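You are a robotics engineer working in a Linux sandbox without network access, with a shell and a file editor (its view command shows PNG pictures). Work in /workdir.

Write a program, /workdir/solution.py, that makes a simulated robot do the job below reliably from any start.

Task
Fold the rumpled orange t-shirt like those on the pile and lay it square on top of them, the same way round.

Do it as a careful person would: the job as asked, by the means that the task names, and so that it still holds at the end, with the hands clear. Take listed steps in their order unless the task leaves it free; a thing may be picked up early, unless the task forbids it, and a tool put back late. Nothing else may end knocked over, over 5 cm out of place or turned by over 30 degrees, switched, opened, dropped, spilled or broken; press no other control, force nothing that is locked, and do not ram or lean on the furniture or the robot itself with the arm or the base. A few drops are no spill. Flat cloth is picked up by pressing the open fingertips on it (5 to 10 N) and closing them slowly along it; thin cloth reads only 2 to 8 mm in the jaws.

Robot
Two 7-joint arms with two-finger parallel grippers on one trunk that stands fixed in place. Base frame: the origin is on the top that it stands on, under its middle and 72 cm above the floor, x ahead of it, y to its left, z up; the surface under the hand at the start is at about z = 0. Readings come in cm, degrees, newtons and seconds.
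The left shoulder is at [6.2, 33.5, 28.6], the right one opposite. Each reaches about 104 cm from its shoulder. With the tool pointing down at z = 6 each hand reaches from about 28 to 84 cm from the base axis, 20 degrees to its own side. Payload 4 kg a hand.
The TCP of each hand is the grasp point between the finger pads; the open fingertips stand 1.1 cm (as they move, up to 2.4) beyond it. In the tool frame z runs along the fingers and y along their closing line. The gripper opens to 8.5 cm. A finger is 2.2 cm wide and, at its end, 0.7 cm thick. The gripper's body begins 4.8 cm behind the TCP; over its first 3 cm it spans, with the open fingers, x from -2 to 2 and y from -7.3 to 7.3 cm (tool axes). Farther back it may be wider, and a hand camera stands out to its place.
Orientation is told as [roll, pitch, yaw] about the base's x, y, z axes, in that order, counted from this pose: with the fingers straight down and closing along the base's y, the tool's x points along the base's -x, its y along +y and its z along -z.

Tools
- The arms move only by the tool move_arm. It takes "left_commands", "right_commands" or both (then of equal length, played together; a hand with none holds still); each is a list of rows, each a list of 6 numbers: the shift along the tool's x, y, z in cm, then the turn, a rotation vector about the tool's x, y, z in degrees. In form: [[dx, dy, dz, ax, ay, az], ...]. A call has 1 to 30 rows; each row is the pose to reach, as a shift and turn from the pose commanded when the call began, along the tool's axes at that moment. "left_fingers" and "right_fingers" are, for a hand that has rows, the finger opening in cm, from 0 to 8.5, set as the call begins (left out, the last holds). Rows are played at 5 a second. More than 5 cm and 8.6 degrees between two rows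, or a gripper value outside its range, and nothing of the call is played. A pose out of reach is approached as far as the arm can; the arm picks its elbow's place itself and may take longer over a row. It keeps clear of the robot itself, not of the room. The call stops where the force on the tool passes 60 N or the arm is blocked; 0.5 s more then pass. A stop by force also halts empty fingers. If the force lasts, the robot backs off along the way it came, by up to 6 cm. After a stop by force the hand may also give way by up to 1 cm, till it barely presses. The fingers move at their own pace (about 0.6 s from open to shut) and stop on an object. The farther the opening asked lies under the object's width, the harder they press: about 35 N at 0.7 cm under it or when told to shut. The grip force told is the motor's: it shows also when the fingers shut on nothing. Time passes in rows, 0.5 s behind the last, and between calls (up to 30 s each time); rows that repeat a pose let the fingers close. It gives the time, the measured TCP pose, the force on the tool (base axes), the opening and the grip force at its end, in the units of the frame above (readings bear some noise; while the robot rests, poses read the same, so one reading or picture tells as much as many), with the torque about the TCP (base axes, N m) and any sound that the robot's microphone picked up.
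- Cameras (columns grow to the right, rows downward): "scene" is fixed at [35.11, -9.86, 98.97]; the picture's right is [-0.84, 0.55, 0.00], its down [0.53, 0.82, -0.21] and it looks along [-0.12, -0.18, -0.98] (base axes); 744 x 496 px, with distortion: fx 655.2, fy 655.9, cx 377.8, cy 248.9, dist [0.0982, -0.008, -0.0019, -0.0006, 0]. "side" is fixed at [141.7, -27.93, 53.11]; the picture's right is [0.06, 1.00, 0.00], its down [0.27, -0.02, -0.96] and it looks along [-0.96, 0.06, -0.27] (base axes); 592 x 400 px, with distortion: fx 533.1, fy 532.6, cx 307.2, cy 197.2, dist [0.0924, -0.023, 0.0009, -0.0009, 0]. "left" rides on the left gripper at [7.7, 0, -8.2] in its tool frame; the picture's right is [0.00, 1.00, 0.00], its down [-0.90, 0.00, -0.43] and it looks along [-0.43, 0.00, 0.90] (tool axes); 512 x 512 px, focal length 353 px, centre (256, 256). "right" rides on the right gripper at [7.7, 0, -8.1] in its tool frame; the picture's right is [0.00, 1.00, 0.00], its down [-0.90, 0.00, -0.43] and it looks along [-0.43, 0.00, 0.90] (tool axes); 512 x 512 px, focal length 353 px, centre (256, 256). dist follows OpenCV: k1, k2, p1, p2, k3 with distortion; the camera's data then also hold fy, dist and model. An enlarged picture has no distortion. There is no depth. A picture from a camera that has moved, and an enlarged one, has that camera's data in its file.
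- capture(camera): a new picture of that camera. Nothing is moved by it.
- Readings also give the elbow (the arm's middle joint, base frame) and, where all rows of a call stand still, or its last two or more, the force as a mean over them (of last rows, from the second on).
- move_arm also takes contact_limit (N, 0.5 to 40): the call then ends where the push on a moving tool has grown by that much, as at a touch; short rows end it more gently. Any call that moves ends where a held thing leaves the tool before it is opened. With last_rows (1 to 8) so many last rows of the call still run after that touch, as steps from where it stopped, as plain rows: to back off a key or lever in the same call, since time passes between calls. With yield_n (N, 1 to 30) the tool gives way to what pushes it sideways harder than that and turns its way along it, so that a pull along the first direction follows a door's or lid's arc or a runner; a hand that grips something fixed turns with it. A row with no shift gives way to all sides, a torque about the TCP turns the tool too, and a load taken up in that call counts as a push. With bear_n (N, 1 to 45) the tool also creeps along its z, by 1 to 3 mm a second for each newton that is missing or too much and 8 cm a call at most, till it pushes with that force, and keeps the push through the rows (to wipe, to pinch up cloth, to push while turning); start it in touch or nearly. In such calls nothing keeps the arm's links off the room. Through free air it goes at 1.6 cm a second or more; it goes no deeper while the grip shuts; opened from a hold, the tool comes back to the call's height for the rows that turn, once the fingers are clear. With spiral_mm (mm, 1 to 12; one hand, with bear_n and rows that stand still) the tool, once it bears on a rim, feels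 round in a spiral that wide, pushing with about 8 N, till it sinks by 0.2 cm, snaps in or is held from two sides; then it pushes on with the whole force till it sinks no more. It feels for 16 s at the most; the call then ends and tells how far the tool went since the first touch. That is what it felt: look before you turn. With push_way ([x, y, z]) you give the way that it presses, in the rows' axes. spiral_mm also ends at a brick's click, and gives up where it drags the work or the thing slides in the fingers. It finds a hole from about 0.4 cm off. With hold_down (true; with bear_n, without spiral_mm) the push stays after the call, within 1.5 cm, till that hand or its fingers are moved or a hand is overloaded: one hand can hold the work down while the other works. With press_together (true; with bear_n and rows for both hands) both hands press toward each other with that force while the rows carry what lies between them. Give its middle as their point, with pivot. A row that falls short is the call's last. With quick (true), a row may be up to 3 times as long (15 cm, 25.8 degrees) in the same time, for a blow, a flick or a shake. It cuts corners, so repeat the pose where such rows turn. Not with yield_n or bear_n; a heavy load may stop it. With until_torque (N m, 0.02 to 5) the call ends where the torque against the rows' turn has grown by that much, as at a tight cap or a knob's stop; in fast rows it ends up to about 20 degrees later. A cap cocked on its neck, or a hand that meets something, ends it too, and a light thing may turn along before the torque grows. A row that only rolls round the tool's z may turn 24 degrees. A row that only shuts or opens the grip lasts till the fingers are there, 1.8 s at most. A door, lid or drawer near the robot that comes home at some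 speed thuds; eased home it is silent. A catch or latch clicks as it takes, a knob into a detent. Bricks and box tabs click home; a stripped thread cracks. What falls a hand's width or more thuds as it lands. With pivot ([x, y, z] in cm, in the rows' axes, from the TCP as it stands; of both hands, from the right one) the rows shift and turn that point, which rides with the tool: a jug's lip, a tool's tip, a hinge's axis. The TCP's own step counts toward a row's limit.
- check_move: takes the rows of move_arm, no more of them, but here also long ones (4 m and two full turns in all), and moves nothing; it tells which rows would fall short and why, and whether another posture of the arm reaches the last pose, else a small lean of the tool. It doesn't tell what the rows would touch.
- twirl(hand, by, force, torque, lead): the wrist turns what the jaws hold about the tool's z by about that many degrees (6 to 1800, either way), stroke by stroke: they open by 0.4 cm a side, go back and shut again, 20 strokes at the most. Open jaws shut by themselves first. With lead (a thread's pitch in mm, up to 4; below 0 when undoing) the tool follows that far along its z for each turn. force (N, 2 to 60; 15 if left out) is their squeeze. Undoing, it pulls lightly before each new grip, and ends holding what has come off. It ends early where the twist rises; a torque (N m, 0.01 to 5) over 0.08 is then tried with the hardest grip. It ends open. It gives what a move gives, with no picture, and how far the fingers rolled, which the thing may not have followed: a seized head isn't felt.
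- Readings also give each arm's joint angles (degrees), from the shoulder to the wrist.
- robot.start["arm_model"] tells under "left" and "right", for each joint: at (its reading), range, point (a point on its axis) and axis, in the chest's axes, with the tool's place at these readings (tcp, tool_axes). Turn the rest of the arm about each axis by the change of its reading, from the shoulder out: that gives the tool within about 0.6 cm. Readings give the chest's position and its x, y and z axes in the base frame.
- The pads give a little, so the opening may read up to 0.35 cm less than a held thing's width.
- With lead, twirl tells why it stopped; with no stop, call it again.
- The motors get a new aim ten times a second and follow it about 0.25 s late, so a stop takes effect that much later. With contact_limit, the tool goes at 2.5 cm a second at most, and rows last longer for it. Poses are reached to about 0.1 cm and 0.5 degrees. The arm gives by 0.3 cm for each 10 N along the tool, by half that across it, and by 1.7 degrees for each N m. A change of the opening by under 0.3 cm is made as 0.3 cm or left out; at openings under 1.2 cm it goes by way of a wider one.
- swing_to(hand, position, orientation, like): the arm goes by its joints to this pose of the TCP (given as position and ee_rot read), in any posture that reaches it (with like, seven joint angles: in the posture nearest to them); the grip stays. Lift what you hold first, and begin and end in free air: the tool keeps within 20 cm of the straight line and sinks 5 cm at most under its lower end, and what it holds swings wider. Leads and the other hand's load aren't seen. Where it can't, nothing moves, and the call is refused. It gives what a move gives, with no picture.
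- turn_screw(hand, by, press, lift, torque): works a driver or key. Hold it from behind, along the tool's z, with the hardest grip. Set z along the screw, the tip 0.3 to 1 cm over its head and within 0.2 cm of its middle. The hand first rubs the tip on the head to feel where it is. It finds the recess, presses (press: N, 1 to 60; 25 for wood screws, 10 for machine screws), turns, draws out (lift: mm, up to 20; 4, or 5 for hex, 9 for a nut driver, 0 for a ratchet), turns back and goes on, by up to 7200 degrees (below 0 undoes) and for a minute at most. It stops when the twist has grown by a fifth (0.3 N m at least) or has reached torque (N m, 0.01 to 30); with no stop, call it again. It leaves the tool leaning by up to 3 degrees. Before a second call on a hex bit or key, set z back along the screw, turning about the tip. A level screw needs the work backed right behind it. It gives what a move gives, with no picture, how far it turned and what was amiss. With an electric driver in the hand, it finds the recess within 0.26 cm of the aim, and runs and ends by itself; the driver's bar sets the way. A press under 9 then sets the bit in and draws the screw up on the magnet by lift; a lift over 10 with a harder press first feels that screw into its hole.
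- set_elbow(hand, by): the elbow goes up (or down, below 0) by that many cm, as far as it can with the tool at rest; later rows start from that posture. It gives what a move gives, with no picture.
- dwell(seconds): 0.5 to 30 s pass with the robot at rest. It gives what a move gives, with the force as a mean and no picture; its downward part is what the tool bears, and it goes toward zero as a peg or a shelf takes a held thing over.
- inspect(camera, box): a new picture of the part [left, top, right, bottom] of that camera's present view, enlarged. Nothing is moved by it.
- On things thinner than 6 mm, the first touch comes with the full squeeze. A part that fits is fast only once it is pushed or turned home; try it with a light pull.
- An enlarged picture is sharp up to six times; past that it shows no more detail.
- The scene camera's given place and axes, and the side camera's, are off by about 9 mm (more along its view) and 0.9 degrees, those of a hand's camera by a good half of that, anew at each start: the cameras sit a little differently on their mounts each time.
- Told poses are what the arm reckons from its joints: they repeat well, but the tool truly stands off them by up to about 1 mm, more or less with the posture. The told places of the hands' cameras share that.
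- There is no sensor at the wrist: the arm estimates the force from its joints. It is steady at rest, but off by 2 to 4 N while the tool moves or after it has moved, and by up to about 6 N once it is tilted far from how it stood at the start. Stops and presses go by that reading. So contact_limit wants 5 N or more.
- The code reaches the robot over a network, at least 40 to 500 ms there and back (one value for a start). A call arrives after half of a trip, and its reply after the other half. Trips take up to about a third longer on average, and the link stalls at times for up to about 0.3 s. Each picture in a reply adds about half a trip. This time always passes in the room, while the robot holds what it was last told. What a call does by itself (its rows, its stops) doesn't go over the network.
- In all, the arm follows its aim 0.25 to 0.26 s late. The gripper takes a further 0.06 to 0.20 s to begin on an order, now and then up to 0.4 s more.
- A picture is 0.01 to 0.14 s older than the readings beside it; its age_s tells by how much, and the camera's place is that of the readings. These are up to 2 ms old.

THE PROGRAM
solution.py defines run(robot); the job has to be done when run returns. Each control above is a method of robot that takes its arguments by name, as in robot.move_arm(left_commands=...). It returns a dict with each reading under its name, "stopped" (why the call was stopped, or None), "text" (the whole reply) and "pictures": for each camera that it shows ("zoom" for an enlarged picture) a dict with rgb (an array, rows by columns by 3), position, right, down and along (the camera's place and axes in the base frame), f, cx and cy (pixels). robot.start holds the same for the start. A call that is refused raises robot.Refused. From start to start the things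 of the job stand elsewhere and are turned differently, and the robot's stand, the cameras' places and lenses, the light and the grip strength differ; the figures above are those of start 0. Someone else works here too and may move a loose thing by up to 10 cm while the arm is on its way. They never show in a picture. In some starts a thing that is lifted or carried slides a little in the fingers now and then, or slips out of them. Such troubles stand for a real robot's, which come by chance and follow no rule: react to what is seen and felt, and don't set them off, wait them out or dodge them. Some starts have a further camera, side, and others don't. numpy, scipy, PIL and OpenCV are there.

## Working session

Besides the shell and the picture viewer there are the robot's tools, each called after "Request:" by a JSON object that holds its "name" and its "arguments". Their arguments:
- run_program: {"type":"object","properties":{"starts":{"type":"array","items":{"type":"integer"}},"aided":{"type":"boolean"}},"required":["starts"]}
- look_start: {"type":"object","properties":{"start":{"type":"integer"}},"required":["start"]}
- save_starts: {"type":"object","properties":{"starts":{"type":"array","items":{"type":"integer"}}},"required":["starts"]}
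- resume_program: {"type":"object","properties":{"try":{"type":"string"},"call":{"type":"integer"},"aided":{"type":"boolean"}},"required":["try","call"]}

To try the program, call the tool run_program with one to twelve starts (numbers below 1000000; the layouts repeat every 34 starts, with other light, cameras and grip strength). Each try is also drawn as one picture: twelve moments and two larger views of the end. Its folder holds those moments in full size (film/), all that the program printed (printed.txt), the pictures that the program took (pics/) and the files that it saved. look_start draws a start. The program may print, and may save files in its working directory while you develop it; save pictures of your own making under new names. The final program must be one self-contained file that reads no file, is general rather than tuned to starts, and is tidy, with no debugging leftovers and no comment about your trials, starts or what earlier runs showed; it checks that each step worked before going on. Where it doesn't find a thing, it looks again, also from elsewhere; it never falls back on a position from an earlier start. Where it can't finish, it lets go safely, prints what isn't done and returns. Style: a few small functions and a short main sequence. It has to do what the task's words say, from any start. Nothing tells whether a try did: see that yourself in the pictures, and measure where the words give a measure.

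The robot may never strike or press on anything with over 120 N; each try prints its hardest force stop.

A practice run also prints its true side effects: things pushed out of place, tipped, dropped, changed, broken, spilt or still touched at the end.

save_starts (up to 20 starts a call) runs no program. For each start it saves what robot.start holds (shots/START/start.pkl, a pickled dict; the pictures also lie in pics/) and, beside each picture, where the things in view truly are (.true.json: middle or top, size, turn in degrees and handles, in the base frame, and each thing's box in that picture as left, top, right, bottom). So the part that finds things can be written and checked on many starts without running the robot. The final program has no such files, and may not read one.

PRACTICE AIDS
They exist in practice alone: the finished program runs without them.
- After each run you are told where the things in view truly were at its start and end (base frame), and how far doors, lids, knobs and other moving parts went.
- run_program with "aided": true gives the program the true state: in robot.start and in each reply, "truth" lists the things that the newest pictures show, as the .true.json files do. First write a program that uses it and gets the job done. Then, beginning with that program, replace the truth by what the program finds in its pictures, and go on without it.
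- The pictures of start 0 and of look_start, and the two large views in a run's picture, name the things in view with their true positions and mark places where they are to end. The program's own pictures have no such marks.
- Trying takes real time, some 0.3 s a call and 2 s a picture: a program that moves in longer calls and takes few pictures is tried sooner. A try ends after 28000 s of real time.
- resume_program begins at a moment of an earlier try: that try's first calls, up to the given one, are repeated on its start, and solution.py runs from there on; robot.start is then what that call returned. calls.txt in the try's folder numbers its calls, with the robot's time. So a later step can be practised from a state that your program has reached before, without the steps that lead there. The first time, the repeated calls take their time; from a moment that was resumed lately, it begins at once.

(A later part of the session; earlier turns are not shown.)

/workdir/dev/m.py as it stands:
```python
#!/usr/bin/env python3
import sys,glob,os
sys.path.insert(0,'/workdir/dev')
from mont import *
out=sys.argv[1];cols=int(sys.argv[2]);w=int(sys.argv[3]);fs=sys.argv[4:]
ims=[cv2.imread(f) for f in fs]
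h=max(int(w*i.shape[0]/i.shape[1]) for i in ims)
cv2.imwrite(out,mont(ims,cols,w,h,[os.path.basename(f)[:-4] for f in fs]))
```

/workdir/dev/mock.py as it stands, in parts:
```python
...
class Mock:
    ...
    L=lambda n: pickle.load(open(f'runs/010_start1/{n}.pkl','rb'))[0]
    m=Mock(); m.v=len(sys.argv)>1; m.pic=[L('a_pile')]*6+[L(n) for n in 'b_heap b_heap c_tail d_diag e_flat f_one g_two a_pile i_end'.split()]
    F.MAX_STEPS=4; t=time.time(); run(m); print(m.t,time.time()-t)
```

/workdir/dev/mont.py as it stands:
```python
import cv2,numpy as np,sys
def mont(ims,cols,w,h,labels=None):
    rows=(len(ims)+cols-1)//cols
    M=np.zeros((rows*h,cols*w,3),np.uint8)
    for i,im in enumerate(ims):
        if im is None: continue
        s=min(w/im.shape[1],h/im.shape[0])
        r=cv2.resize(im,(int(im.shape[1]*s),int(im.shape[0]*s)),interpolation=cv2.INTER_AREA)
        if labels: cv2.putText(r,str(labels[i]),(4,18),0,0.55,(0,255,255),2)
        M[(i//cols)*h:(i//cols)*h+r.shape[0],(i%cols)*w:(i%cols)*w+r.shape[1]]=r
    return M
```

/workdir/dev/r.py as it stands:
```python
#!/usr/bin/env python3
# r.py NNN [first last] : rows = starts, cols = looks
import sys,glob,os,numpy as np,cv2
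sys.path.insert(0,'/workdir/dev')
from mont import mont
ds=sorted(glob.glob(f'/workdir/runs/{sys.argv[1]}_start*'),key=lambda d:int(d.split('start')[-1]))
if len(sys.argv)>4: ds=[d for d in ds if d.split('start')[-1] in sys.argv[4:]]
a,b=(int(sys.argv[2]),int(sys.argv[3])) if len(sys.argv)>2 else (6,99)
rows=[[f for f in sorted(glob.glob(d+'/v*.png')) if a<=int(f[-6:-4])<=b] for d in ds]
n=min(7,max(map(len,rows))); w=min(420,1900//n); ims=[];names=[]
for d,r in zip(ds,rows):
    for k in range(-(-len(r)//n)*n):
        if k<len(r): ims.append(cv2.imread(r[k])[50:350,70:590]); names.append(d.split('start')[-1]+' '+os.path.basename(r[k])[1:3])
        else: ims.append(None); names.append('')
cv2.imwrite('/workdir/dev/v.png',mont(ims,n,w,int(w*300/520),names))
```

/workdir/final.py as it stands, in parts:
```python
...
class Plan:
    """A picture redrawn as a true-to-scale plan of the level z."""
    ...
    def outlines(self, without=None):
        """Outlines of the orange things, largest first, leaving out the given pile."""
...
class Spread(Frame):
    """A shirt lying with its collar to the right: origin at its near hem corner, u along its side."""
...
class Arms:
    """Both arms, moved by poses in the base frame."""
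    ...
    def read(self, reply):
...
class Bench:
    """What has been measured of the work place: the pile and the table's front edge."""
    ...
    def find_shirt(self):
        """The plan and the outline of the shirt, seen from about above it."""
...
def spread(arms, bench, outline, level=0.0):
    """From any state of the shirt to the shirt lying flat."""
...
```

```bash
cd /workdir && python3 - <<'E'
s=open('dev/mock.py').read()
s=s.replace("m.pic=[L('a_pile')]*6+[L(n) for n in 'b_heap b_heap c_tail d_diag e_flat f_one g_two a_pile i_end'.split()]","""
    def Mi(n,y0=-8):
        p=dict(L(n)); f=np.array([1,-1,1]); p['rgb']=p['rgb'][:,::-1].copy(); p['position']=np.array(p['position'])*f+[0,2*y0,0]
        p['right']=-np.array(p['right'])*f; p['down']=np.array(p['down'])*f; p['along']=np.array(p['along'])*f; return p
    m.pic=[L('a_pile')]*5+[L('b_heap')]+[Mi(n) for n in 'c_tail d_diag e_flat f_one g_two'.split()]+[L('a_pile'),L('i_end')]
    for n in 'spread lay_inward turn_over tuck_near_side tuck_far_side halve_onto_pile lies_square'.split():
        def w(f,n):
            def g(*a,**k): print(n); return f(*a,**k)
            return g
        setattr(F,n,w(getattr(F,n),n))""").replace("m.v=len(sys.argv)>1; \n","m.v=False\n").replace("MAX_STEPS=4","MAX_STEPS=5")
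open('dev/mock.py','w').write(s)
E
python3 dev/mock.py 2>&1 | tail -20
```

```text
spread
Trying again: the hands would be in each other's way.
spread
Trying again: the hands would be in each other's way.
spread
Trying again: the hands would be in each other's way.
spread
Trying again: the hands would be in each other's way.
spread
Trying again: the hands would be in each other's way.
Not done: the shirt does not lie neatly folded on the pile.
522.4000000000004 1.653167963027954
```

```bash
cd /workdir && sed -i "s/\[L('b_heap')\]+/[L('b_heap')]*int(os.environ.get('H',1))+/" dev/mock.py && H=2 python3 dev/mock.py 2>&1 | tail -20
```

```text
spread
Trying again: the trailing end of the shirt is not in view.
spread
Trying again: the trailing end of the shirt is not in view.
spread
Trying again: the hands would be in each other's way.
spread
Trying again: the hands would be in each other's way.
spread
Trying again: the hands would be in each other's way.
Not done: the shirt does not lie neatly folded on the pile.
450.4000000000004 1.3260974884033203
```

```bash
cd /workdir && cat > dev/mock2.py <<'E'
from mock import *
L=lambda n: pickle.load(open(f'runs/010_start1/{n}.pkl','rb'))[0]
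def Mi(n,y0=-8):
    p=dict(L(n)); f=np.array([1,-1,1]); p['rgb']=p['rgb'][:,::-1].copy(); p['position']=np.array(p['position'])*f+[0,2*y0,0]
    p['right']=-np.array(p['right'])*f; p['down']=np.array(p['down'])*f; p['along']=np.array(p['along'])*f; return p
m=Mock(); m.pic=[L('a_pile')]; arms=Arms(m); b=Bench(arms); print(b.pile.origin,b.edge)
for n,f in(('e_flat',turn_over),('e_flat',tuck_near_side),('f_one',tuck_far_side),('g_two',halve_onto_pile)):
    m.pic=[Mi(n)]; plan,o=b.find_shirt(); s=Spread(plan,o); print(n,{k:np.round(v,1) for k,v in vars(s).items() if k not in('body','axes') and v is not None})
    t=m.t; f(arms,b,s); print(m.t-t,m.p)
m.pic=[Mi('c_tail',-5),Mi('d_diag',-10)]
o=Plan(L('b_heap')).outlines(without=b.pile)[0]
try: spread(arms,b,o); print('ok',m.p)
except Trouble as e: print(e,m.p)
E
PYTHONPATH=dev python3 dev/mock2.py 2>&1 | tail -20
```

```text
Traceback (most recent call last):
  File "/workdir/dev/mock2.py", line 1, in <module>
    from mock import *
  File "/workdir/dev/mock.py", line 2, in <module>
    import final as F
  File "/workdir/final.py", line 7, in <module>
    import cv2
ModuleNotFoundError: No module named 'cv2'
```

```bash
cd /workdir && python3 dev/mock2.py 2>&1 | tail -20
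```

```text
[26.9 33.3] 48.1
Traceback (most recent call last):
numpy._core._exceptions._UFuncOutputCastingError: Cannot cast ufunc 'multiply' output from dtype('float64') to dtype('bool') with casting rule 'same_kind'

During handling of the above exception, another exception occurred:

Traceback (most recent call last):
  File "/workdir/dev/mock2.py", line 8, in <module>
    m.pic=[Mi(n)]; plan,o=b.find_shirt(); s=Spread(plan,o); print(n,{k:np.round(v,1) for k,v in vars(s).items() if k not in('body','axes') and v is not None})
                                                                       ~~~~~~~~^^^^^
numpy._core._exceptions._UFuncOutputCastingError: Cannot cast ufunc 'multiply' output from dtype('float64') to dtype('bool') with casting rule 'same_kind'
```

```bash
cd /workdir && sed -i 's/np.round(v,1)/np.round(np.array(v,float),1)/' dev/mock2.py && python3 dev/mock2.py 2>&1 | tail -20
```

```text
[26.9 33.3] 48.1
e_flat {'origin': array([24.8, 15.1]), 'angle': np.float64(-94.2), 'flat': np.float64(1.0), 'print_at': array([30.9, 16.3]), 'width': np.float64(25.9), 'length': np.float64(45.3), 'waver': np.float64(0.1), 'print_size': array([13.6, 13.4]), 'collar': np.float64(15.7)}
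33.99999999999997 {'left': array([52., 17., 16.]), 'right': array([ 52. , -27.3,  16. ])}
e_flat {'origin': array([24.8, 15.1]), 'angle': np.float64(-94.2), 'flat': np.float64(1.0), 'print_at': array([30.9, 16.3]), 'width': np.float64(25.9), 'length': np.float64(45.3), 'waver': np.float64(0.1), 'print_size': array([13.6, 13.4]), 'collar': np.float64(15.7)}
22.799999999999997 {'left': array([26.1, 14.8, 15.2]), 'right': array([ 26.1, -25.2,  15.2])}
f_one {'origin': array([24.8, 12.5]), 'angle': np.float64(-90.4), 'flat': np.float64(1.0), 'print_at': array([30.9, 11.1]), 'width': np.float64(24.2), 'length': np.float64(45.9), 'waver': np.float64(0.1), 'print_size': array([14.1, 13.2]), 'collar': np.float64(9.9)}
19.0 {'left': array([43.9, 10.2, 15.2]), 'right': array([ 45. , -31.6,  15.2])}
g_two {'origin': array([25.9, 13. ]), 'angle': np.float64(-91.5), 'flat': np.float64(1.0), 'print_at': array([31.6, 10.8]), 'width': np.float64(20.2), 'length': np.float64(46.8), 'waver': np.float64(0.2), 'print_size': array([14.2, 12.4]), 'collar': np.float64(8.6)}
21.40000000000002 {'left': array([35.4, 40. , 20. ]), 'right': array([36. , 27.3, 20. ])}
the shirt does not fall open {'left': array([48.1, 20.8, 16. ]), 'right': array([30.5, -9.4, 47.3])}
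```

Request:
{"name": "run_program", "arguments": {"starts": [0,1,5,9,16,20], "aided": true}}

```text
start 0: the program ran to its end; ended at 234 s after 87 calls; force stops 0; side effects: club tee is still touched; picture: runs/017_start0/film.png
truly, at the start (base frame, cm): orange t-shirt middle [26.2, -14.8, 3.3], its own corners (two of the hem, then the upper outer ends) [[27.3, -9.8, 3.5], [28.9, -11.7, 0.1], [26.7, -18.8, 0.1], [20.3, -4.3, 1.1]], the middle of its top edge [20.0, -16.1, 0.2], 17% lying open; folded orange t-shirt middle [37.0, 32.3, 3.1], turned 91.0 degrees
truly, at the end (base frame, cm): orange t-shirt middle [46.6, 0.5, 0.9], its own corners (two of the hem, then the upper outer ends) [[29.4, -12.4, 1.0], [49.1, -15.2, 1.9], [31.8, -6.9, 1.9], [41.3, 22.3, 4.0]], the middle of its top edge [44.9, 17.9, 1.5], 47% lying open; red spacer middle [22.5, 50.2, 2.1], turned 90.0 degrees; thumb nut middle [27.5, 50.2, 1.2], turned -90.0 degrees; arm parts board middle [36.8, 56.2, 1.1], turned 90.0 degrees; folded orange t-shirt middle [36.2, 31.8, 1.0], turned 89.0 degrees; frame leaflet middle [6.1, 80.0, 13.3], turned 90.0 degrees; folded orange t-shirt middle [37.0, 32.3, 3.1], turned 91.0 degrees
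dev stop

start 1: the program ran to its end; ended at 232 s after 95 calls; force stops 0; side effects: club tee is still touched; picture: runs/017_start1/film.png
truly, at the start (base frame, cm): orange t-shirt middle [20.8, -14.1, 3.3], its own corners (two of the hem, then the upper outer ends) [[24.6, -10.6, 3.5], [24.8, -13.1, 0.1], [19.0, -17.7, 0.1], [21.8, -2.1, 1.1]], the middle of its top edge [14.9, -11.7, 0.2], 17% lying open
truly, at the end (base frame, cm): orange t-shirt middle [34.9, 8.5, 5.2], its own corners (two of the hem, then the upper outer ends) [[40.3, -12.2, 0.3], [34.3, 8.3, 0.2], [34.1, 23.9, 18.2], [32.6, -13.5, 0.3]], the middle of its top edge [30.4, 13.0, 0.1], 25% lying open; folded orange t-shirt middle [27.0, 32.3, 3.1], turned 91.0 degrees; folded orange t-shirt middle [26.2, 31.8, 1.0], turned 89.0 degrees; arm parts board middle [26.8, 56.2, 1.1], turned 90.0 degrees
dev stop

start 5: the program ran to its end; ended at 235 s after 102 calls; force stops 0; side effects: club tee is still touched; picture: runs/017_start5/film.png
truly, at the start (base frame, cm): orange t-shirt middle [29.7, -14.0, 3.3], its own corners (two of the hem, then the upper outer ends) [[32.2, -9.5, 3.5], [33.2, -11.8, 0.1], [29.0, -18.0, 0.1], [27.1, -2.3, 1.1]], the middle of its top edge [23.4, -13.4, 0.2], 18% lying open
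truly, at the end (base frame, cm): orange t-shirt middle [43.7, -11.1, 0.7], its own corners (two of the hem, then the upper outer ends) [[52.5, 16.7, 2.1], [31.3, -1.6, 1.1], [45.3, -36.6, 0.3], [21.6, -4.3, 0.4]], the middle of its top edge [36.9, -28.7, 0.2], 59% lying open; folded orange t-shirt middle [32.0, 27.3, 3.1], turned 91.0 degrees; folded orange t-shirt middle [31.2, 26.8, 1.0], turned 89.0 degrees; orange motor arm middle [45.5, 51.6, 3.5], turned 90.0 degrees; blue motor arm middle [39.7, 51.6, 3.5], turned 90.0 degrees; arm parts board middle [31.8, 51.2, 1.1], turned 90.0 degrees; thumb nut middle [22.5, 45.2, 1.2], turned -90.0 degrees; orange motor arm middle [33.9, 51.6, 3.5], turned 90.0 degrees
dev stop

start 9: the program ran to its end; ended at 232 s after 81 calls; force stops 0; side effects: none; picture: runs/017_start9/film.png
truly, at the start (base frame, cm): orange t-shirt middle [29.5, -25.1, 3.3], its own corners (two of the hem, then the upper outer ends) [[31.9, -20.5, 3.5], [33.0, -22.8, 0.1], [29.0, -29.1, 0.1], [26.6, -13.4, 1.1]], the middle of its top edge [23.2, -24.7, 0.2], 17% lying open; folded orange t-shirt middle [37.0, 22.3, 3.1], turned 91.0 degrees
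truly, at the end (base frame, cm): orange t-shirt middle [43.9, -19.0, -0.3], its own corners (two of the hem, then the upper outer ends) [[56.5, 7.2, 1.4], [27.9, 5.2, 0.8], [35.3, -33.8, 0.1], [61.1, -28.7, -12.5]], the middle of its top edge [45.7, -40.6, 0.2], 78% lying open; frame leaflet middle [6.1, 70.0, 13.3], turned 90.0 degrees; red spacer middle [22.5, 52.2, 2.1], turned 90.0 degrees; blue motor arm middle [33.1, 46.6, 3.5], turned 90.0 degrees; thumb nut middle [27.5, 52.2, 1.2], turned -90.0 degrees; orange motor arm middle [38.9, 46.6, 3.5], turned 90.0 degrees; red spacer middle [22.5, 48.2, 2.1], turned 90.0 degrees; thumb nut middle [27.5, 48.2, 1.2], turned -90.0 degrees; blue motor arm middle [44.7, 46.6, 3.5], turned 90.0 degrees; red spacer middle [22.5, 44.2, 2.1], turned 90.0 degrees; thumb nut middle [27.5, 44.2, 1.2], turned -90.0 degrees; wiring chart middle [5.1, -80.0, 13.3], turned 90.0 degrees
dev stop

start 16: the program ran to its end; ended at 230 s after 86 calls; force stops 0; side effects: club tee is still touched; picture: runs/017_start16/film.png
truly, at the start (base frame, cm): orange t-shirt middle [28.4, -14.8, 3.3], its own corners (two of the hem, then the upper outer ends) [[32.6, -11.8, 3.5], [32.5, -14.3, 0.1], [26.2, -18.1, 0.1], [31.0, -3.1, 1.1]], the middle of its top edge [22.9, -11.7, 0.2], 18% lying open
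truly, at the end (base frame, cm): orange t-shirt middle [42.8, -0.5, 0.3], its own corners (two of the hem, then the upper outer ends) [[23.5, -6.6, 2.2], [46.6, -7.9, 2.7], [31.4, -13.7, 1.3], [45.3, 19.1, 1.4]], the middle of its top edge [37.0, 12.5, 1.0], 40% lying open; folded orange t-shirt middle [26.2, 31.8, 1.0], turned 89.0 degrees; folded orange t-shirt middle [27.0, 32.3, 3.1], turned 91.0 degrees; orange motor arm middle [28.9, 56.6, 3.5], turned 90.0 degrees; blue motor arm middle [34.7, 56.6, 3.5], turned 90.0 degrees; blue motor arm middle [23.1, 56.6, 3.5], turned 90.0 degrees; orange motor arm middle [40.5, 56.6, 3.5], turned 90.0 degrees; arm parts board middle [26.8, 56.2, 1.1], turned 90.0 degrees; thumb nut middle [17.5, 62.2, 1.2], turned -90.0 degrees; thumb nut middle [17.5, 58.2, 1.2], turned -90.0 degrees; thumb nut middle [17.5, 54.2, 1.2], turned -90.0 degrees; red spacer middle [12.5, 62.2, 2.1], turned 90.0 degrees; red spacer middle [12.5, 58.2, 2.1], turned 90.0 degrees; thumb nut middle [17.5, 50.2, 1.2], turned -90.0 degrees; red spacer middle [12.5, 54.2, 2.1], turned 90.0 degrees
dev stop

start 20: the program ran to its end; ended at 230 s after 98 calls; force stops 0; side effects: club tee is still touched; picture: runs/017_start20/film.png
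truly, at the start (base frame, cm): orange t-shirt middle [25.2, -29.5, 3.3], its own corners (two of the hem, then the upper outer ends) [[25.9, -24.5, 3.5], [27.7, -26.3, 0.1], [26.0, -33.5, 0.1], [18.5, -19.5, 1.1]], the middle of its top edge [19.1, -31.3, 0.2], 17% lying open; folded orange t-shirt middle [32.0, 17.3, 3.1], turned 91.0 degrees; folded orange t-shirt middle [31.2, 16.8, 1.0], turned 89.0 degrees
truly, at the end (base frame, cm): orange t-shirt middle [36.7, -38.9, 13.2], its own corners (two of the hem, then the upper outer ends) [[39.9, -47.1, 4.9], [34.4, -56.2, 21.5], [39.7, -28.3, 14.0], [40.3, -23.6, 1.9]], the middle of its top edge [38.0, -22.0, 22.4], 21% lying open; folded orange t-shirt middle [32.0, 17.3, 3.1], turned 91.0 degrees
dev stop
```

```bash
cd /workdir; python3 dev/r.py 017 6 19; for k in 0 1 5 9 16 20; do echo == $k; grep -E '^(TROUBLE|TENSION|PINCH|RESULT|SPREAD)' runs/017_start$k/log.txt | sed 's/TENSION/T/; s/ span//' | awk '/^T /{printf "%s@%s ",$2,$3; t=1; next} {if(t)print ""; t=0; print}' | cut -c1-170 | head -16; done
```

```text
== 0
SPREAD {'origin': [14.8, -8.3], 'angle': -68.8, 'flat': 0.0, 'width': 4.9, 'length': 18.7, 'waver': 2.4}
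PINCH {'right': ([19.8, -6.4], -45, 0.48)} 79.1
PINCH {'left': ([22.7, -8.6], -67, 0.68)} 37.0
-1.0@36.9 -0.8@38.2 0.1@39.4 0.8@40.6 1.2@41.8 0.8@43.0 1.7@44.2 
RESULT hangs_by_hem_and_sleeve True
PINCH {'right': ([31.1, 2.7], -142, 0.4)} 27.9
0.1@27.9 1.2@29.1 1.5@30.4 4.4@31.3 7.4@32.4 
SPREAD {'origin': [29.2, 11.6], 'angle': -90.0, 'flat': 0.0}
PINCH {'right': ([30.1, 9.3], -69, 0.44)} 65.5
PINCH {'left': ([36.1, -19.5], -92, 0.64)} 26.8
-0.9@27.0 0.1@28.0 0.6@29.3 0.8@30.5 1.3@31.6 1.1@32.8 1.3@34.0 
RESULT hangs_by_hem_and_sleeve False
PINCH {'right': ([30.5, -12.4], 10, 4.04)} 84.0
== 1
SPREAD {'origin': [19.0, -1.4], 'angle': -90.0, 'flat': 0.0}
PINCH {'right': ([19.7, -3.8], -74, 0.4)} 76.8
PINCH {'left': ([27.2, -13.0], -76, 0.29)} 31.9
0.7@31.9 0.7@33.1 0.9@34.4 0.8@35.5 1.3@36.7 1.2@38.0 1.6@39.1 
RESULT hangs_by_hem_and_sleeve True
PINCH {'right': ([32.0, -4.9], -123, 0.33)} 29.4
0.7@29.4 2.2@30.6 1.8@31.8 2.8@32.9 3.9@34.0 6.6@35.1 
SPREAD {'origin': [16.9, 10.3], 'angle': -85.8, 'flat': 0.0, 'width': 30.5, 'length': 33.2, 'waver': 1.7}
PINCH {'right': ([47.2, -26.5], 115, 0.4)} 98.1
PINCH {'left': ([41.9, -8.0], -107, 0.64)} 36.5
-0.2@36.4 0.2@37.7 1.8@38.9 1.6@40.0 1.7@41.4 2.3@42.5 2.2@43.6 
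RESULT hangs_by_hem_and_sleeve False
PINCH {'left': ([22.0, 3.3], -30, 0.44)} 77.9
PINCH {'right': ([34.4, -11.2], 91, 8.52)} 45.2
== 5
SPREAD {'origin': [15.8, -7.4], 'angle': -61.2, 'flat': 0.0, 'width': 11.5, 'length': 19.8, 'waver': 3.1}
PINCH {'right': ([25.7, -4.2], -63, 0.38)} 76.8
PINCH {'left': ([28.8, -17.9], -78, 0.35)} 32.1
0.4@32.0 0.9@33.4 1.0@34.6 0.2@35.6 1.9@36.9 1.0@38.2 -0.3@39.2 
RESULT hangs_by_hem_and_sleeve True
PINCH {'right': ([28.9, -1.1], -146, 0.35)} 28.6
-0.5@28.5 0.3@29.8 2.0@31.0 4.1@32.1 5.6@33.1 
SPREAD {'origin': [23.0, 5.4], 'angle': -90.0, 'flat': 0.0}
PINCH {'right': ([23.7, 3.1], -82, 0.35)} 70.9
PINCH {'left': ([26.2, -17.2], -72, 0.61)} 33.2
0.3@33.2 0.6@34.4 1.0@35.6 0.5@36.7 0.5@37.9 0.5@39.2 1.2@40.4 
RESULT hangs_by_hem_and_sleeve False
PINCH {'right': ([27.9, -11.8], -9, 0.48)} 83.1
PINCH {'left': ([37.7, -6.3], -93, 0.48)} 41.3
-0.7@41.3 0.2@42.5 -0.3@43.6 -0.8@44.9 -0.1@46.1 0.5@47.3 0.5@48.5 
== 9
SPREAD {'origin': [16.4, -18.4], 'angle': -62.6, 'flat': 0.0, 'width': 11.0, 'length': 19.5, 'waver': 3.2}
PINCH {'right': ([25.4, -15.7], -65, 0.42)} 87.0
PINCH {'left': ([38.9, -23.1], -98, 0.53)} 31.3
0.9@31.3 2.9@32.5 1.7@33.7 2.1@34.8 2.0@36.3 2.8@37.2 2.3@38.6 
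RESULT hangs_by_hem_and_sleeve False
PINCH {'left': ([23.7, 1.5], -32, 0.46)} 76.3
PINCH {'right': ([27.1, -20.6], 79, 0.42)} 48.7
1.1@48.8 3.5@49.9 1.8@51.1 2.3@52.3 3.3@53.5 3.8@54.7 4.7@55.9 
RESULT hangs_by_hem_and_sleeve True
PINCH {'right': ([25.8, -14.9], -138, 0.3)} 36.8
1.1@36.8 2.3@37.9 2.8@39.2 4.8@40.3 5.7@41.5 
SPREAD {'origin': [27.8, 3.8], 'angle': -88.6, 'flat': 0.0, 'print_at': [28.3, 15.3], 'width': 30.3, 'length': 44.6, 'waver': 0.4, 'print_size': [13.6, 13.0], 'collar': 1
== 16
SPREAD {'origin': [12.4, -7.4], 'angle': -56.3, 'flat': 0.0}
PINCH {'right': ([28.9, -4.5], -89, 0.45)} 77.0
PINCH {'left': ([24.8, -14.6], -71, 0.36)} 31.7
0.3@31.6 1.5@32.9 1.4@34.2 0.3@35.3 0.3@36.4 1.1@37.7 0.6@38.8 
RESULT hangs_by_hem_and_sleeve True
PINCH {'right': ([27.6, 5.9], -146, 0.63)} 25.0
-0.2@24.9 1.5@26.1 2.8@27.3 4.7@28.3 8.3@29.4 
SPREAD {'origin': [22.0, 6.4], 'angle': -90.0, 'flat': 0.0}
PINCH {'right': ([22.8, 4.0], -71, 0.48)} 69.9
PINCH {'left': ([40.9, -21.3], -114, 0.6)} 26.3
0.1@26.3 0.5@27.5 0.8@28.6 0.2@29.9 1.7@31.1 0.9@32.3 1.3@33.6 
RESULT hangs_by_hem_and_sleeve False
PINCH {'right': ([26.1, -6.5], 1, 0.48)} 79.0
== 20
SPREAD {'origin': [13.7, -23.3], 'angle': -67.4, 'flat': 0.0, 'width': 4.4, 'length': 18.4, 'waver': 2.3}
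PINCH {'right': ([18.2, -21.7], 223, 0.6)} 92.8
PINCH {'left': ([33.9, -15.9], -89, 0.41)} 41.9
-0.3@42.0 1.1@43.1 1.1@44.3 1.2@45.5 2.3@46.7 1.8@47.8 3.7@49.1 
RESULT hangs_by_hem_and_sleeve False
PINCH {'left': ([23.2, -4.6], -20, 0.32)} 71.2
PINCH {'right': ([29.7, -17.0], 82, 0.41)} 45.4
1.1@45.3 0.6@46.6 1.2@47.9 1.5@49.0 2.4@50.3 2.8@51.4 2.5@52.6 
RESULT hangs_by_hem_and_sleeve True
PINCH {'right': ([25.8, -18.9], -138, 0.32)} 35.5
1.4@35.3 1.8@36.6 3.0@37.8 3.8@38.9 6.0@40.0 
SPREAD {'origin': [22.4, -1.4], 'angle': -90.0, 'flat': 0.0, 'print_at': [27.8, 14.6], 'width': 31.1, 'length': 43.7, 'waver': 0.6, 'print_size': [13.6, 12.8], 'collar': 
PINCH {'right': ([23.8, -3.1], -56, 0.69)} 75.8
PINCH {'left': ([37.5, -25.5], -98, 0.41)} 33.6
0.2@33.6 
```

View /workdir/dev/v.png

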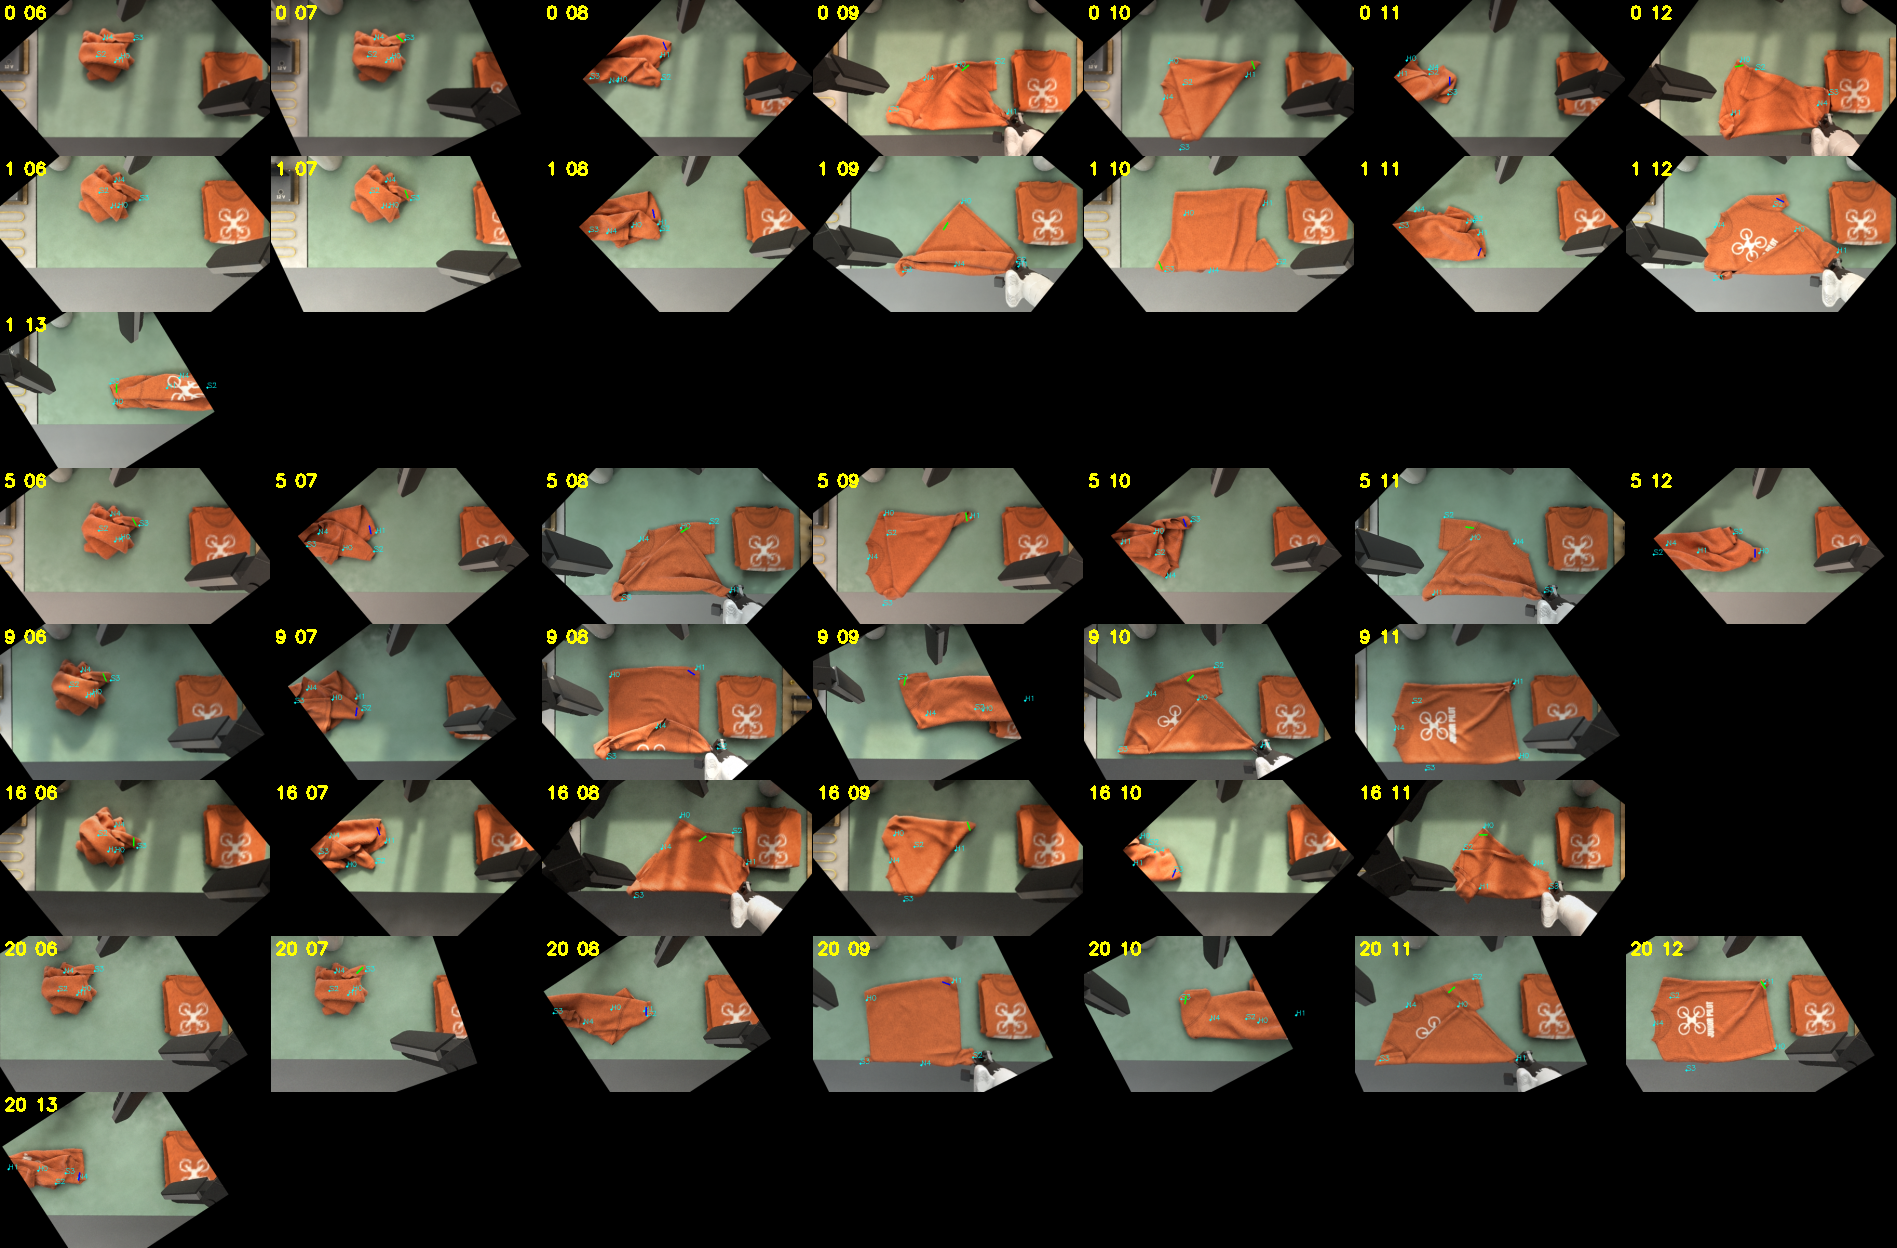

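```bash
cd /workdir && grep -A16 -m1 'STEP spread' runs/017_start5/log.txt | cut -c1-330; echo; grep -A12 "PINCH {'left': (\[23.7" runs/017_start9/log.txt | cut -c1-330; ls runs/017_start5/film; python3 dev/m.py dev/v.png 3 620 runs/017_start5/film/0[2-4]*.png runs/017_start5/film/0[7-9]*.png
```

```text
STEP spread call 14
    15 l [29.8 62.2 41.9] F [0.9, 0.5, 0.5] w 8.51 n 15 t38 r5 [ -1  13  65  77 -12  96  14] 
    16 r [25.6 -6.8 17. ] F [0.5, -1.2, 1.0] w 4.03 n 21 t42 r5 [ 30  15 -26 119   8  47  47] 
    17 r [25.8 -4.2  3.7] F [-0.5, -1.3, -0.4] w 4.03 n 4 t44 r8 [ 42  34 -17 124  24  24  37] 
    18 r [25.8 -4.2  2.2] F [-1.2, -1.2, 8.8] w 4.06 n 9 t46 r39 [ 44  37 -15 124  26  21  36] 
    19 r [25.8 -4.2  2.3] F [-0.4, -1.0, 8.5] w 0.38 n 3 t48 r29 [ 43  36 -15 124  26  21  36] 
    20 r [25.7 -4.2  3.2] F [-0.5, -1.3, 1.6] w 0.38 n 1 t48 r16 [ 42  35 -16 124  25  23  36] 
PINCH {'right': ([25.7, -4.2], -63, 0.38)} span 76.8
    21 r [35.1 12.8 60. ] F [0.2, -2.9, -0.8] w 0.38 n 21 t53 r107 [ 45  20 -27  35  14  96  26] 
    22 r [ 34.9 -43.1  22. ] F [-0.2, -2.8, -0.5] w 0.38 n 17 t58 r98 [-14   5   5 117  -1  56 111] 
    23 l [32.6  1.4 33.4] F [-0.7, -0.5, -2.8] w 8.51 n 15 t62 r69 [ 47  -2  -1 109   0  47   0] 
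LOOK v07 call 24 left [34.9 -1.1] 44 ([[36.5, -28.3, 2.7], [29.9, -15.6, 0.2], [37.0, -16.4, 1.3], [35.0, -42.1, 20.3]], [30.2, -37.7, 2.6], 0.28, 24.5) ([32.0, 27.3, 3.1], 91.0)
    25 l [ 28.9 -17.9   3.5] F [-1.0, -0.2, -1.4] w 4.03 n 9 t64 r46 [61 50 -7 81  7 48  7] 
    26 l [ 29.  -17.9   2.5] F [-0.4, 2.5, 10.2] w 4.06 n 9 t66 r50 [61 51 -7 81  7 46  7] 
    27 l [ 28.9 -18.1   2.6] F [-0.2, -0.1, 10.2] w 0.35 n 3 t69 r63 [61 51 -7 82  7 46  7] 
    28 l [ 28.9 -17.8   3.1] F [0.9, 0.0, -1.1] w 0.35 n 1 t70 r21 [61 50 -7 82  7 47  7] 
PINCH {'left': ([28.8, -17.9], -78, 0.35)} span 32.1

PINCH {'left': ([23.7, 1.5], -32, 0.46)} span 76.3
    47 l [ 34.8 -32.1  60. ] F [-4.4, 0.5, 0.4] w 0.23 n 26 t143 r41 [70 27 10 36 -7 67 26] 
    48 l [35.  23.9 21.7] F [-0.2, -2.2, 0.0] w 0.23 n 18 t147 r31 [ 35   5  19 119  -2  55  76] 
    49 r [ 32.2 -19.6  33.3] F [0.1, -0.2, 0.5] w 8.47 n 12 t151 r20 [ -1 -21 -16 122 -13  53  17] 
LOOK v09 call 50 right [ 35.  -18.1] 44 ([[38.2, 9.5, 0.6], [34.5, 25.8, 20.0], [37.7, 6.6, 0.1], [26.1, -23.0, 0.2]], [40.0, -12.2, 0.2], 0.41, 21.0) ([37.0, 22.3, 3.1], 91.0)
    51 r [ 27.1 -20.6   3.6] F [-2.5, 1.7, -0.4] w 4.03 n 11 t156 r24 [ 25  29 -11 140  33  16  10] 
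    52 r [ 27.1 -20.7   2.5] F [-0.3, -0.2, 10.0] w 4.03 n 9 t158 r15 [ 27  31  -8 140  35  13   8] 
    53 r [ 27.1 -20.6   2.7] F [-1.1, 0.0, 9.9] w 0.42 n 3 t165 r47 [ 26  31  -9 140  34  14   9] 
    54 r [ 27.1 -20.7   3.6] F [-0.5, 1.0, 0.5] w 0.42 n 1 t167 r16 [ 24  30 -12 139  33  17  10] 
PINCH {'right': ([27.1, -20.6], 79, 0.42)} span 48.7
    55 l [35.4 25.5 24. ] F [-1.0, -2.5, -2.7] w 0.23 n 7 t169 r20 [ 33   3  20 116  -1  60  78] 
    55 r [ 26.7 -22.5  24. ] F [0.8, -0.5, 1.1] w 0.42 n 7 t169 r20 [ -1  -3 -30 122   2  62  48] 
TENSION 1.1 span 48.8 0.23 0.42
00_0s.png
01_22s.png
02_34s.png
03_53s.png
04_69s.png
05_91s.png
06_102s.png
07_129s.png
08_148s.png
09_184s.png
10_208s.png
11_235s.png
```

View /workdir/dev/v.png

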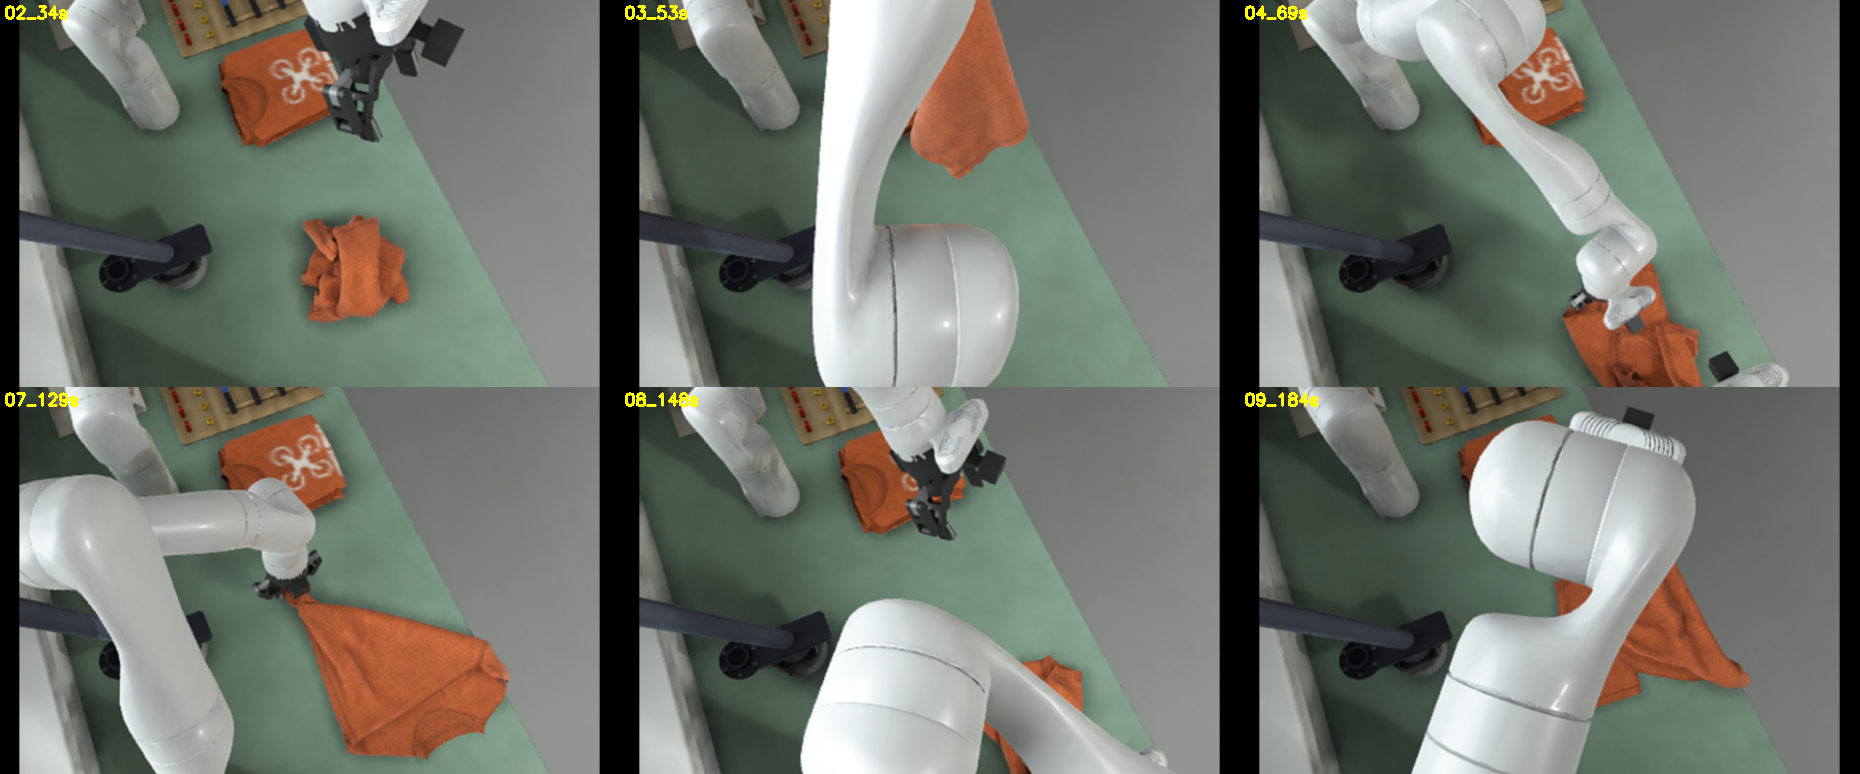

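```bash
cd /workdir && grep -h '^LOOK.* 44 ' runs/017_start*/log.txt runs/014_start*/log.txt | cut -c1-190; grep -A8 'def trail' runs/014_start5/solution.py; python3 - <<'E'
import pickle,cv2,sys
sys.path.insert(0,'dev')
from mont import mont
fs=['017_start5/v07','017_start1/v08','017_start0/v11','017_start20/v13','017_start9/v09','017_start20/v10','014_start5/v07','014_start20/v08']
cv2.imwrite('dev/v.png',mont([pickle.load(open(f'runs/{f}.pkl','rb'))[0]['rgb'][...,::-1].copy() for f in fs],4,440,440,fs))
E
```

```text
LOOK v08 call 26 left [35.   3.7] 44 ([[36.2, -27.0, 0.6], [26.8, -10.3, 0.1], [35.5, -9.9, 0.8], [35.1, -37.3, 20.2]], [36.6, -29.9, 2.4], 0.26, 24.5) ([37.0, 32.3, 3.1], 91.0)
LOOK v11 call 65 left [35.   3.6] 44 ([[28.3, -36.1, 0.6], [34.0, -39.2, 16.7], [33.5, -27.4, 1.6], [41.4, -20.1, 0.1]], [31.8, -27.5, 0.2], 0.19, 23.9) ([37.0, 32.3, 3.1], 91.0)
LOOK v08 call 26 left [33.5  3.8] 44 ([[32.3, -21.4, 2.3], [31.2, -11.2, 0.2], [33.8, -10.4, 1.0], [34.0, -37.7, 19.1]], [34.6, -30.9, 3.3], 0.27, 22.8) ([27.0, 32.3, 3.1], 91.0)
LOOK v11 call 67 left [33.4  3.9] 44 ([[30.6, -12.9, 1.2], [35.2, -8.5, 0.2], [29.9, -10.3, 0.7], [32.5, -38.6, 18.6]], [26.4, -33.0, 3.2], 0.31, 21.0) ([27.0, 32.3, 3.1], 91.0)
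LOOK v13 call 94 right [ 33.4 -16.1] 44 ([[40.3, -12.2, 0.2], [34.3, 8.3, 0.2], [34.1, 23.9, 18.2], [32.5, -13.5, 0.4]], [30.4, 13.0, 0.1], 0.25, 21.5) ([27.0, 32.3, 3.1], 91.0)
LOOK v07 call 24 left [33.2  3.5] 44 ([[38.3, -26.8, 0.7], [29.1, -11.9, 0.2], [36.9, -15.6, 1.3], [33.4, -37.3, 20.3]], [27.0, -33.4, 4.1], 0.25, 25.0) ([27.0, 32.3, 3.1], 91.0)
LOOK v10 call 63 left [33.5  3.6] 44 ([[27.4, -34.4, 0.2], [37.6, -37.0, 13.9], [29.6, -30.6, 4.1], [40.1, -21.3, 0.2]], [32.7, -28.8, 0.2], 0.18, 23.0) ([27.0, 32.3, 3.1], 91.0)
LOOK v08 call 25 left [ 34.9 -11.3] 44 ([[33.3, -29.4, 0.8], [33.9, -16.8, 0.2], [35.7, -15.5, 0.1], [34.7, -51.5, 20.8]], [38.6, -39.9, 4.2], 0.28, 22.2) ([32.0, 17.3, 3.1], 91.0)
LOOK v10 call 52 right [ 34.9 -17.9] 44 ([[38.3, 11.0, 4.3], [35.5, 25.7, 19.3], [36.9, 6.6, 0.5], [29.2, -18.5, 0.2]], [37.3, -7.4, 0.1], 0.34, 21.4) ([32.0, 17.3, 3.1], 91.0)
LOOK v13 call 92 left [ 34.7 -11.1] 44 ([[35.4, -41.2, 4.6], [34.8, -52.7, 19.3], [40.4, -34.5, 0.1], [36.4, -30.6, 0.1]], [38.3, -25.9, 1.2], 0.23, 21.8) ([32.0, 17.3, 3.1], 91.0)
LOOK v07 call 24 left [34.9 -1.1] 44 ([[36.5, -28.3, 2.7], [29.9, -15.6, 0.2], [37.0, -16.4, 1.3], [35.0, -42.1, 20.3]], [30.2, -37.7, 2.6], 0.28, 24.5) ([32.0, 27.3, 3.1], 91.0)
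LOOK v10 call 63 left [34.9 -1.1] 44 ([[30.0, -28.9, 3.5], [34.1, -41.5, 19.6], [38.4, -28.4, 1.2], [25.5, -14.8, 1.9]], [47.0, -24.3, 0.2], 0.25, 23.0) ([32.0, 27.3, 3.1], 91.0)
LOOK v12 call 90 left [35.  -1.2] 44 ([[37.8, -4.7, 0.2], [37.5, -28.4, 0.1], [38.3, -45.4, 11.2], [30.2, -14.6, 0.2]], [34.7, -40.3, 3.6], 0.26, 20.7) ([32.0, 27.3, 3.1], 91.0)
LOOK v07 call 23 left [35.2 -6.1] 44 ([[34.1, -32.3, 1.9], [33.7, -23.2, 0.2], [38.0, -21.0, 1.1], [35.3, -46.8, 20.0]], [30.3, -42.1, 3.2], 0.26, 24.4) ([37.0, 22.3, 3.1], 91.0)
LOOK v09 call 50 right [ 35.  -18.1] 44 ([[38.2, 9.5, 0.6], [34.5, 25.8, 20.0], [37.7, 6.6, 0.1], [26.1, -23.0, 0.2]], [40.0, -12.2, 0.2], 0.41, 21.0) ([37.0, 22.3, 3.1], 91.0)
LOOK v08 call 25 right [ 35.  -21.2] 44 ([[34.5, -5.1, 2.3], [27.7, -11.1, 0.2], [40.7, -9.6, 1.1], [35.2, 28.0, 12.4]], [29.0, 11.1, 0.2], 0.36, 16.2) ([37.0, 32.3, 3.1], 91.0)
LOOK v09 call 36 left [35.   8.7] 44 ([[33.3, -34.3, 0.2], [37.0, -36.9, 3.7], [43.7, -4.1, 0.1], [25.6, -5.0, 0.2]], [39.8, 1.6, 0.2], 0.32, 12.6) ([37.0, 32.3, 3.1], 91.0)
LOOK v10 call 47 right [ 34.9 -21.2] 44 ([[37.8, -8.9, 0.2], [38.5, -21.6, 0.6], [33.5, 1.0, 0.1], [31.2, 20.0, 0.2]], [33.9, 22.4, 4.5], 0.37, 12.6) ([37.0, 32.3, 3.1], 91.0)
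LOOK v13 call 74 left [35.   8.7] 44 ([[32.5, -15.8, 0.3], [34.9, -40.0, 13.3], [34.0, -6.1, 2.4], [42.0, 7.5, 0.1]], [34.4, 2.0, 1.6], 0.32, 14.7) ([37.0, 32.3, 3.1], 91.0)
LOOK v16 call 101 left [35.   8.6] 44 ([[38.4, -17.0, 1.1], [33.7, -38.8, 11.9], [32.7, -8.0, 1.0], [43.1, 3.5, 0.1]], [34.5, 2.8, 1.3], 0.34, 14.0) ([37.0, 32.3, 3.1], 91.0)
LOOK v17 call 112 right [ 35.  -21.3] 44 ([[30.6, -8.6, 2.7], [49.1, -22.2, 1.5], [31.9, -16.9, 0.1], [34.8, 29.0, 11.4]], [36.9, 6.0, 0.2], 0.4, 12.7) ([37.0, 32.3, 3.1], 91.0)
LOOK v08 call 26 right [ 33.2 -21.1] 44 ([[39.4, -2.7, 1.8], [29.0, -21.4, 0.7], [34.7, -10.6, 0.1], [33.4, 27.9, 11.5]], [26.5, 11.2, 0.2], 0.36, 16.0) ([27.0, 32.3, 3.1], 91.0)
LOOK v10 call 44 left [35.3 -2.2] 58 ([[19.5, -27.1, 0.9], [49.5, -29.6, -2.5], [50.7, 6.5, -14.6], [35.4, 8.3, 0.1]], [37.7, 17.8, 0.2], 0.71, 2.8) None
LOOK v07 call 24 right [ 33.2 -21.4] 44 ([[32.3, -3.8, 2.6], [24.2, -10.3, 0.2], [37.3, -10.1, 0.1], [33.4, 28.1, 12.3]], [27.8, 12.5, 0.2], 0.33, 17.0) ([27.0, 32.3, 3.1], 91.0)
LOOK v08 call 35 left [33.3  8.6] 44 ([[36.0, -35.2, 4.0], [32.4, -38.9, 3.4], [30.4, -3.3, 0.1], [38.4, 1.4, 3.6]], [34.4, 2.4, 0.5], 0.32, 13.4) ([27.0, 32.3, 3.1], 91.0)
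LOOK v09 call 46 right [ 33.3 -21.4] 44 ([[40.7, -8.6, 0.2], [32.5, -10.1, 0.2], [32.0, 15.5, 0.1], [33.5, 27.3, 13.1]], [33.8, 27.2, 8.6], 0.27, 14.4) ([27.0, 32.3, 3.1], 91.0)
LOOK v11 call 72 left [33.4  8.5] 44 ([[34.8, -36.2, 8.1], [35.3, -25.9, 3.4], [43.0, -2.7, 0.1], [33.7, -17.7, 0.1]], [30.6, -6.2, 0.9], 0.33, 14.8) ([27.0, 32.3, 3.1], 91.0)
LOOK v12 call 83 right [ 33.3 -21.4] 44 ([[39.9, -11.4, 1.8], [34.7, -8.3, 2.3], [33.3, 28.3, 12.1], [25.9, -15.3, 0.1]], [33.6, 6.3, 0.2], 0.34, 12.6) ([27.0, 32.3, 3.1], 91.0)
LOOK v13 call 94 left [33.2  8.6] 44 ([[35.4, -14.8, 1.1], [34.8, -8.2, 0.2], [27.9, 4.6, 0.7], [32.6, -41.2, 10.0]], [29.7, -17.7, 0.2], 0.33, 13.0) ([27.0, 32.3, 3.1], 91.0)
LOOK v08 call 25 right [ 35.1 -23.9] 44 ([[40.4, -4.8, 0.2], [35.5, -23.4, 0.2], [35.4, -11.9, 0.1], [35.4, 25.2, 12.3]], [31.3, 6.1, 2.2], 0.32, 16.8) ([32.0, 17.3, 3.1], 91.0)
LOOK v10 call 49 left [35.1 -6.2] 44 ([[38.2, -35.2, 0.2], [36.1, -56.1, 11.6], [31.4, -29.4, 0.1], [38.1, -1.7, 1.6]], [36.5, -17.1, 0.2], 0.36, 12.7) ([31.9, 16.4, 3.1], 88.0)
LOOK v07 call 24 right [ 34.9 -24. ] 44 ([[40.4, -6.9, 1.1], [29.5, -23.3, 0.2], [34.9, -10.5, 0.1], [35.0, 25.2, 12.4]], [29.0, 7.6, 0.2], 0.33, 16.6) ([32.0, 27.3, 3.1], 91.0)
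LOOK v07 call 23 right [ 35.  -23.9] 44 ([[32.5, -1.0, 0.5], [42.9, -12.6, 0.2], [35.2, -14.5, 0.1], [35.2, 25.2, 12.0]], [28.7, 8.4, 0.2], 0.31, 16.7) ([37.0, 22.3, 3.1], 91.0)
LOOK v08 call 34 left [34.9 -1.2] 44 ([[33.4, -29.1, 0.1], [37.7, -53.2, 2.8], [33.9, -35.4, 0.1], [34.1, -2.1, 0.5]], [37.9, -20.8, 0.6], 0.33, 12.4) ([37.0, 22.3, 3.1], 91.0)
def trail(arms, bench, hand):
    """Let the shirt hang from one hand, then draw it out along the table."""
    side, (x, y) = SIDE[hand], bench.middle
    begin, yaw = np.clip(y - 23 * side, -32, 32), 180 - 90 * side
    arms.move({hand: [raised(arms.pose[hand], 20), [x, begin, 58, yaw], [x, begin + 56 * side, 14, yaw]]})


def hold_far_corners(arms, bench, hand):
    """With one hand holding the shirt, get two points that lie far apart into the hands."""
```

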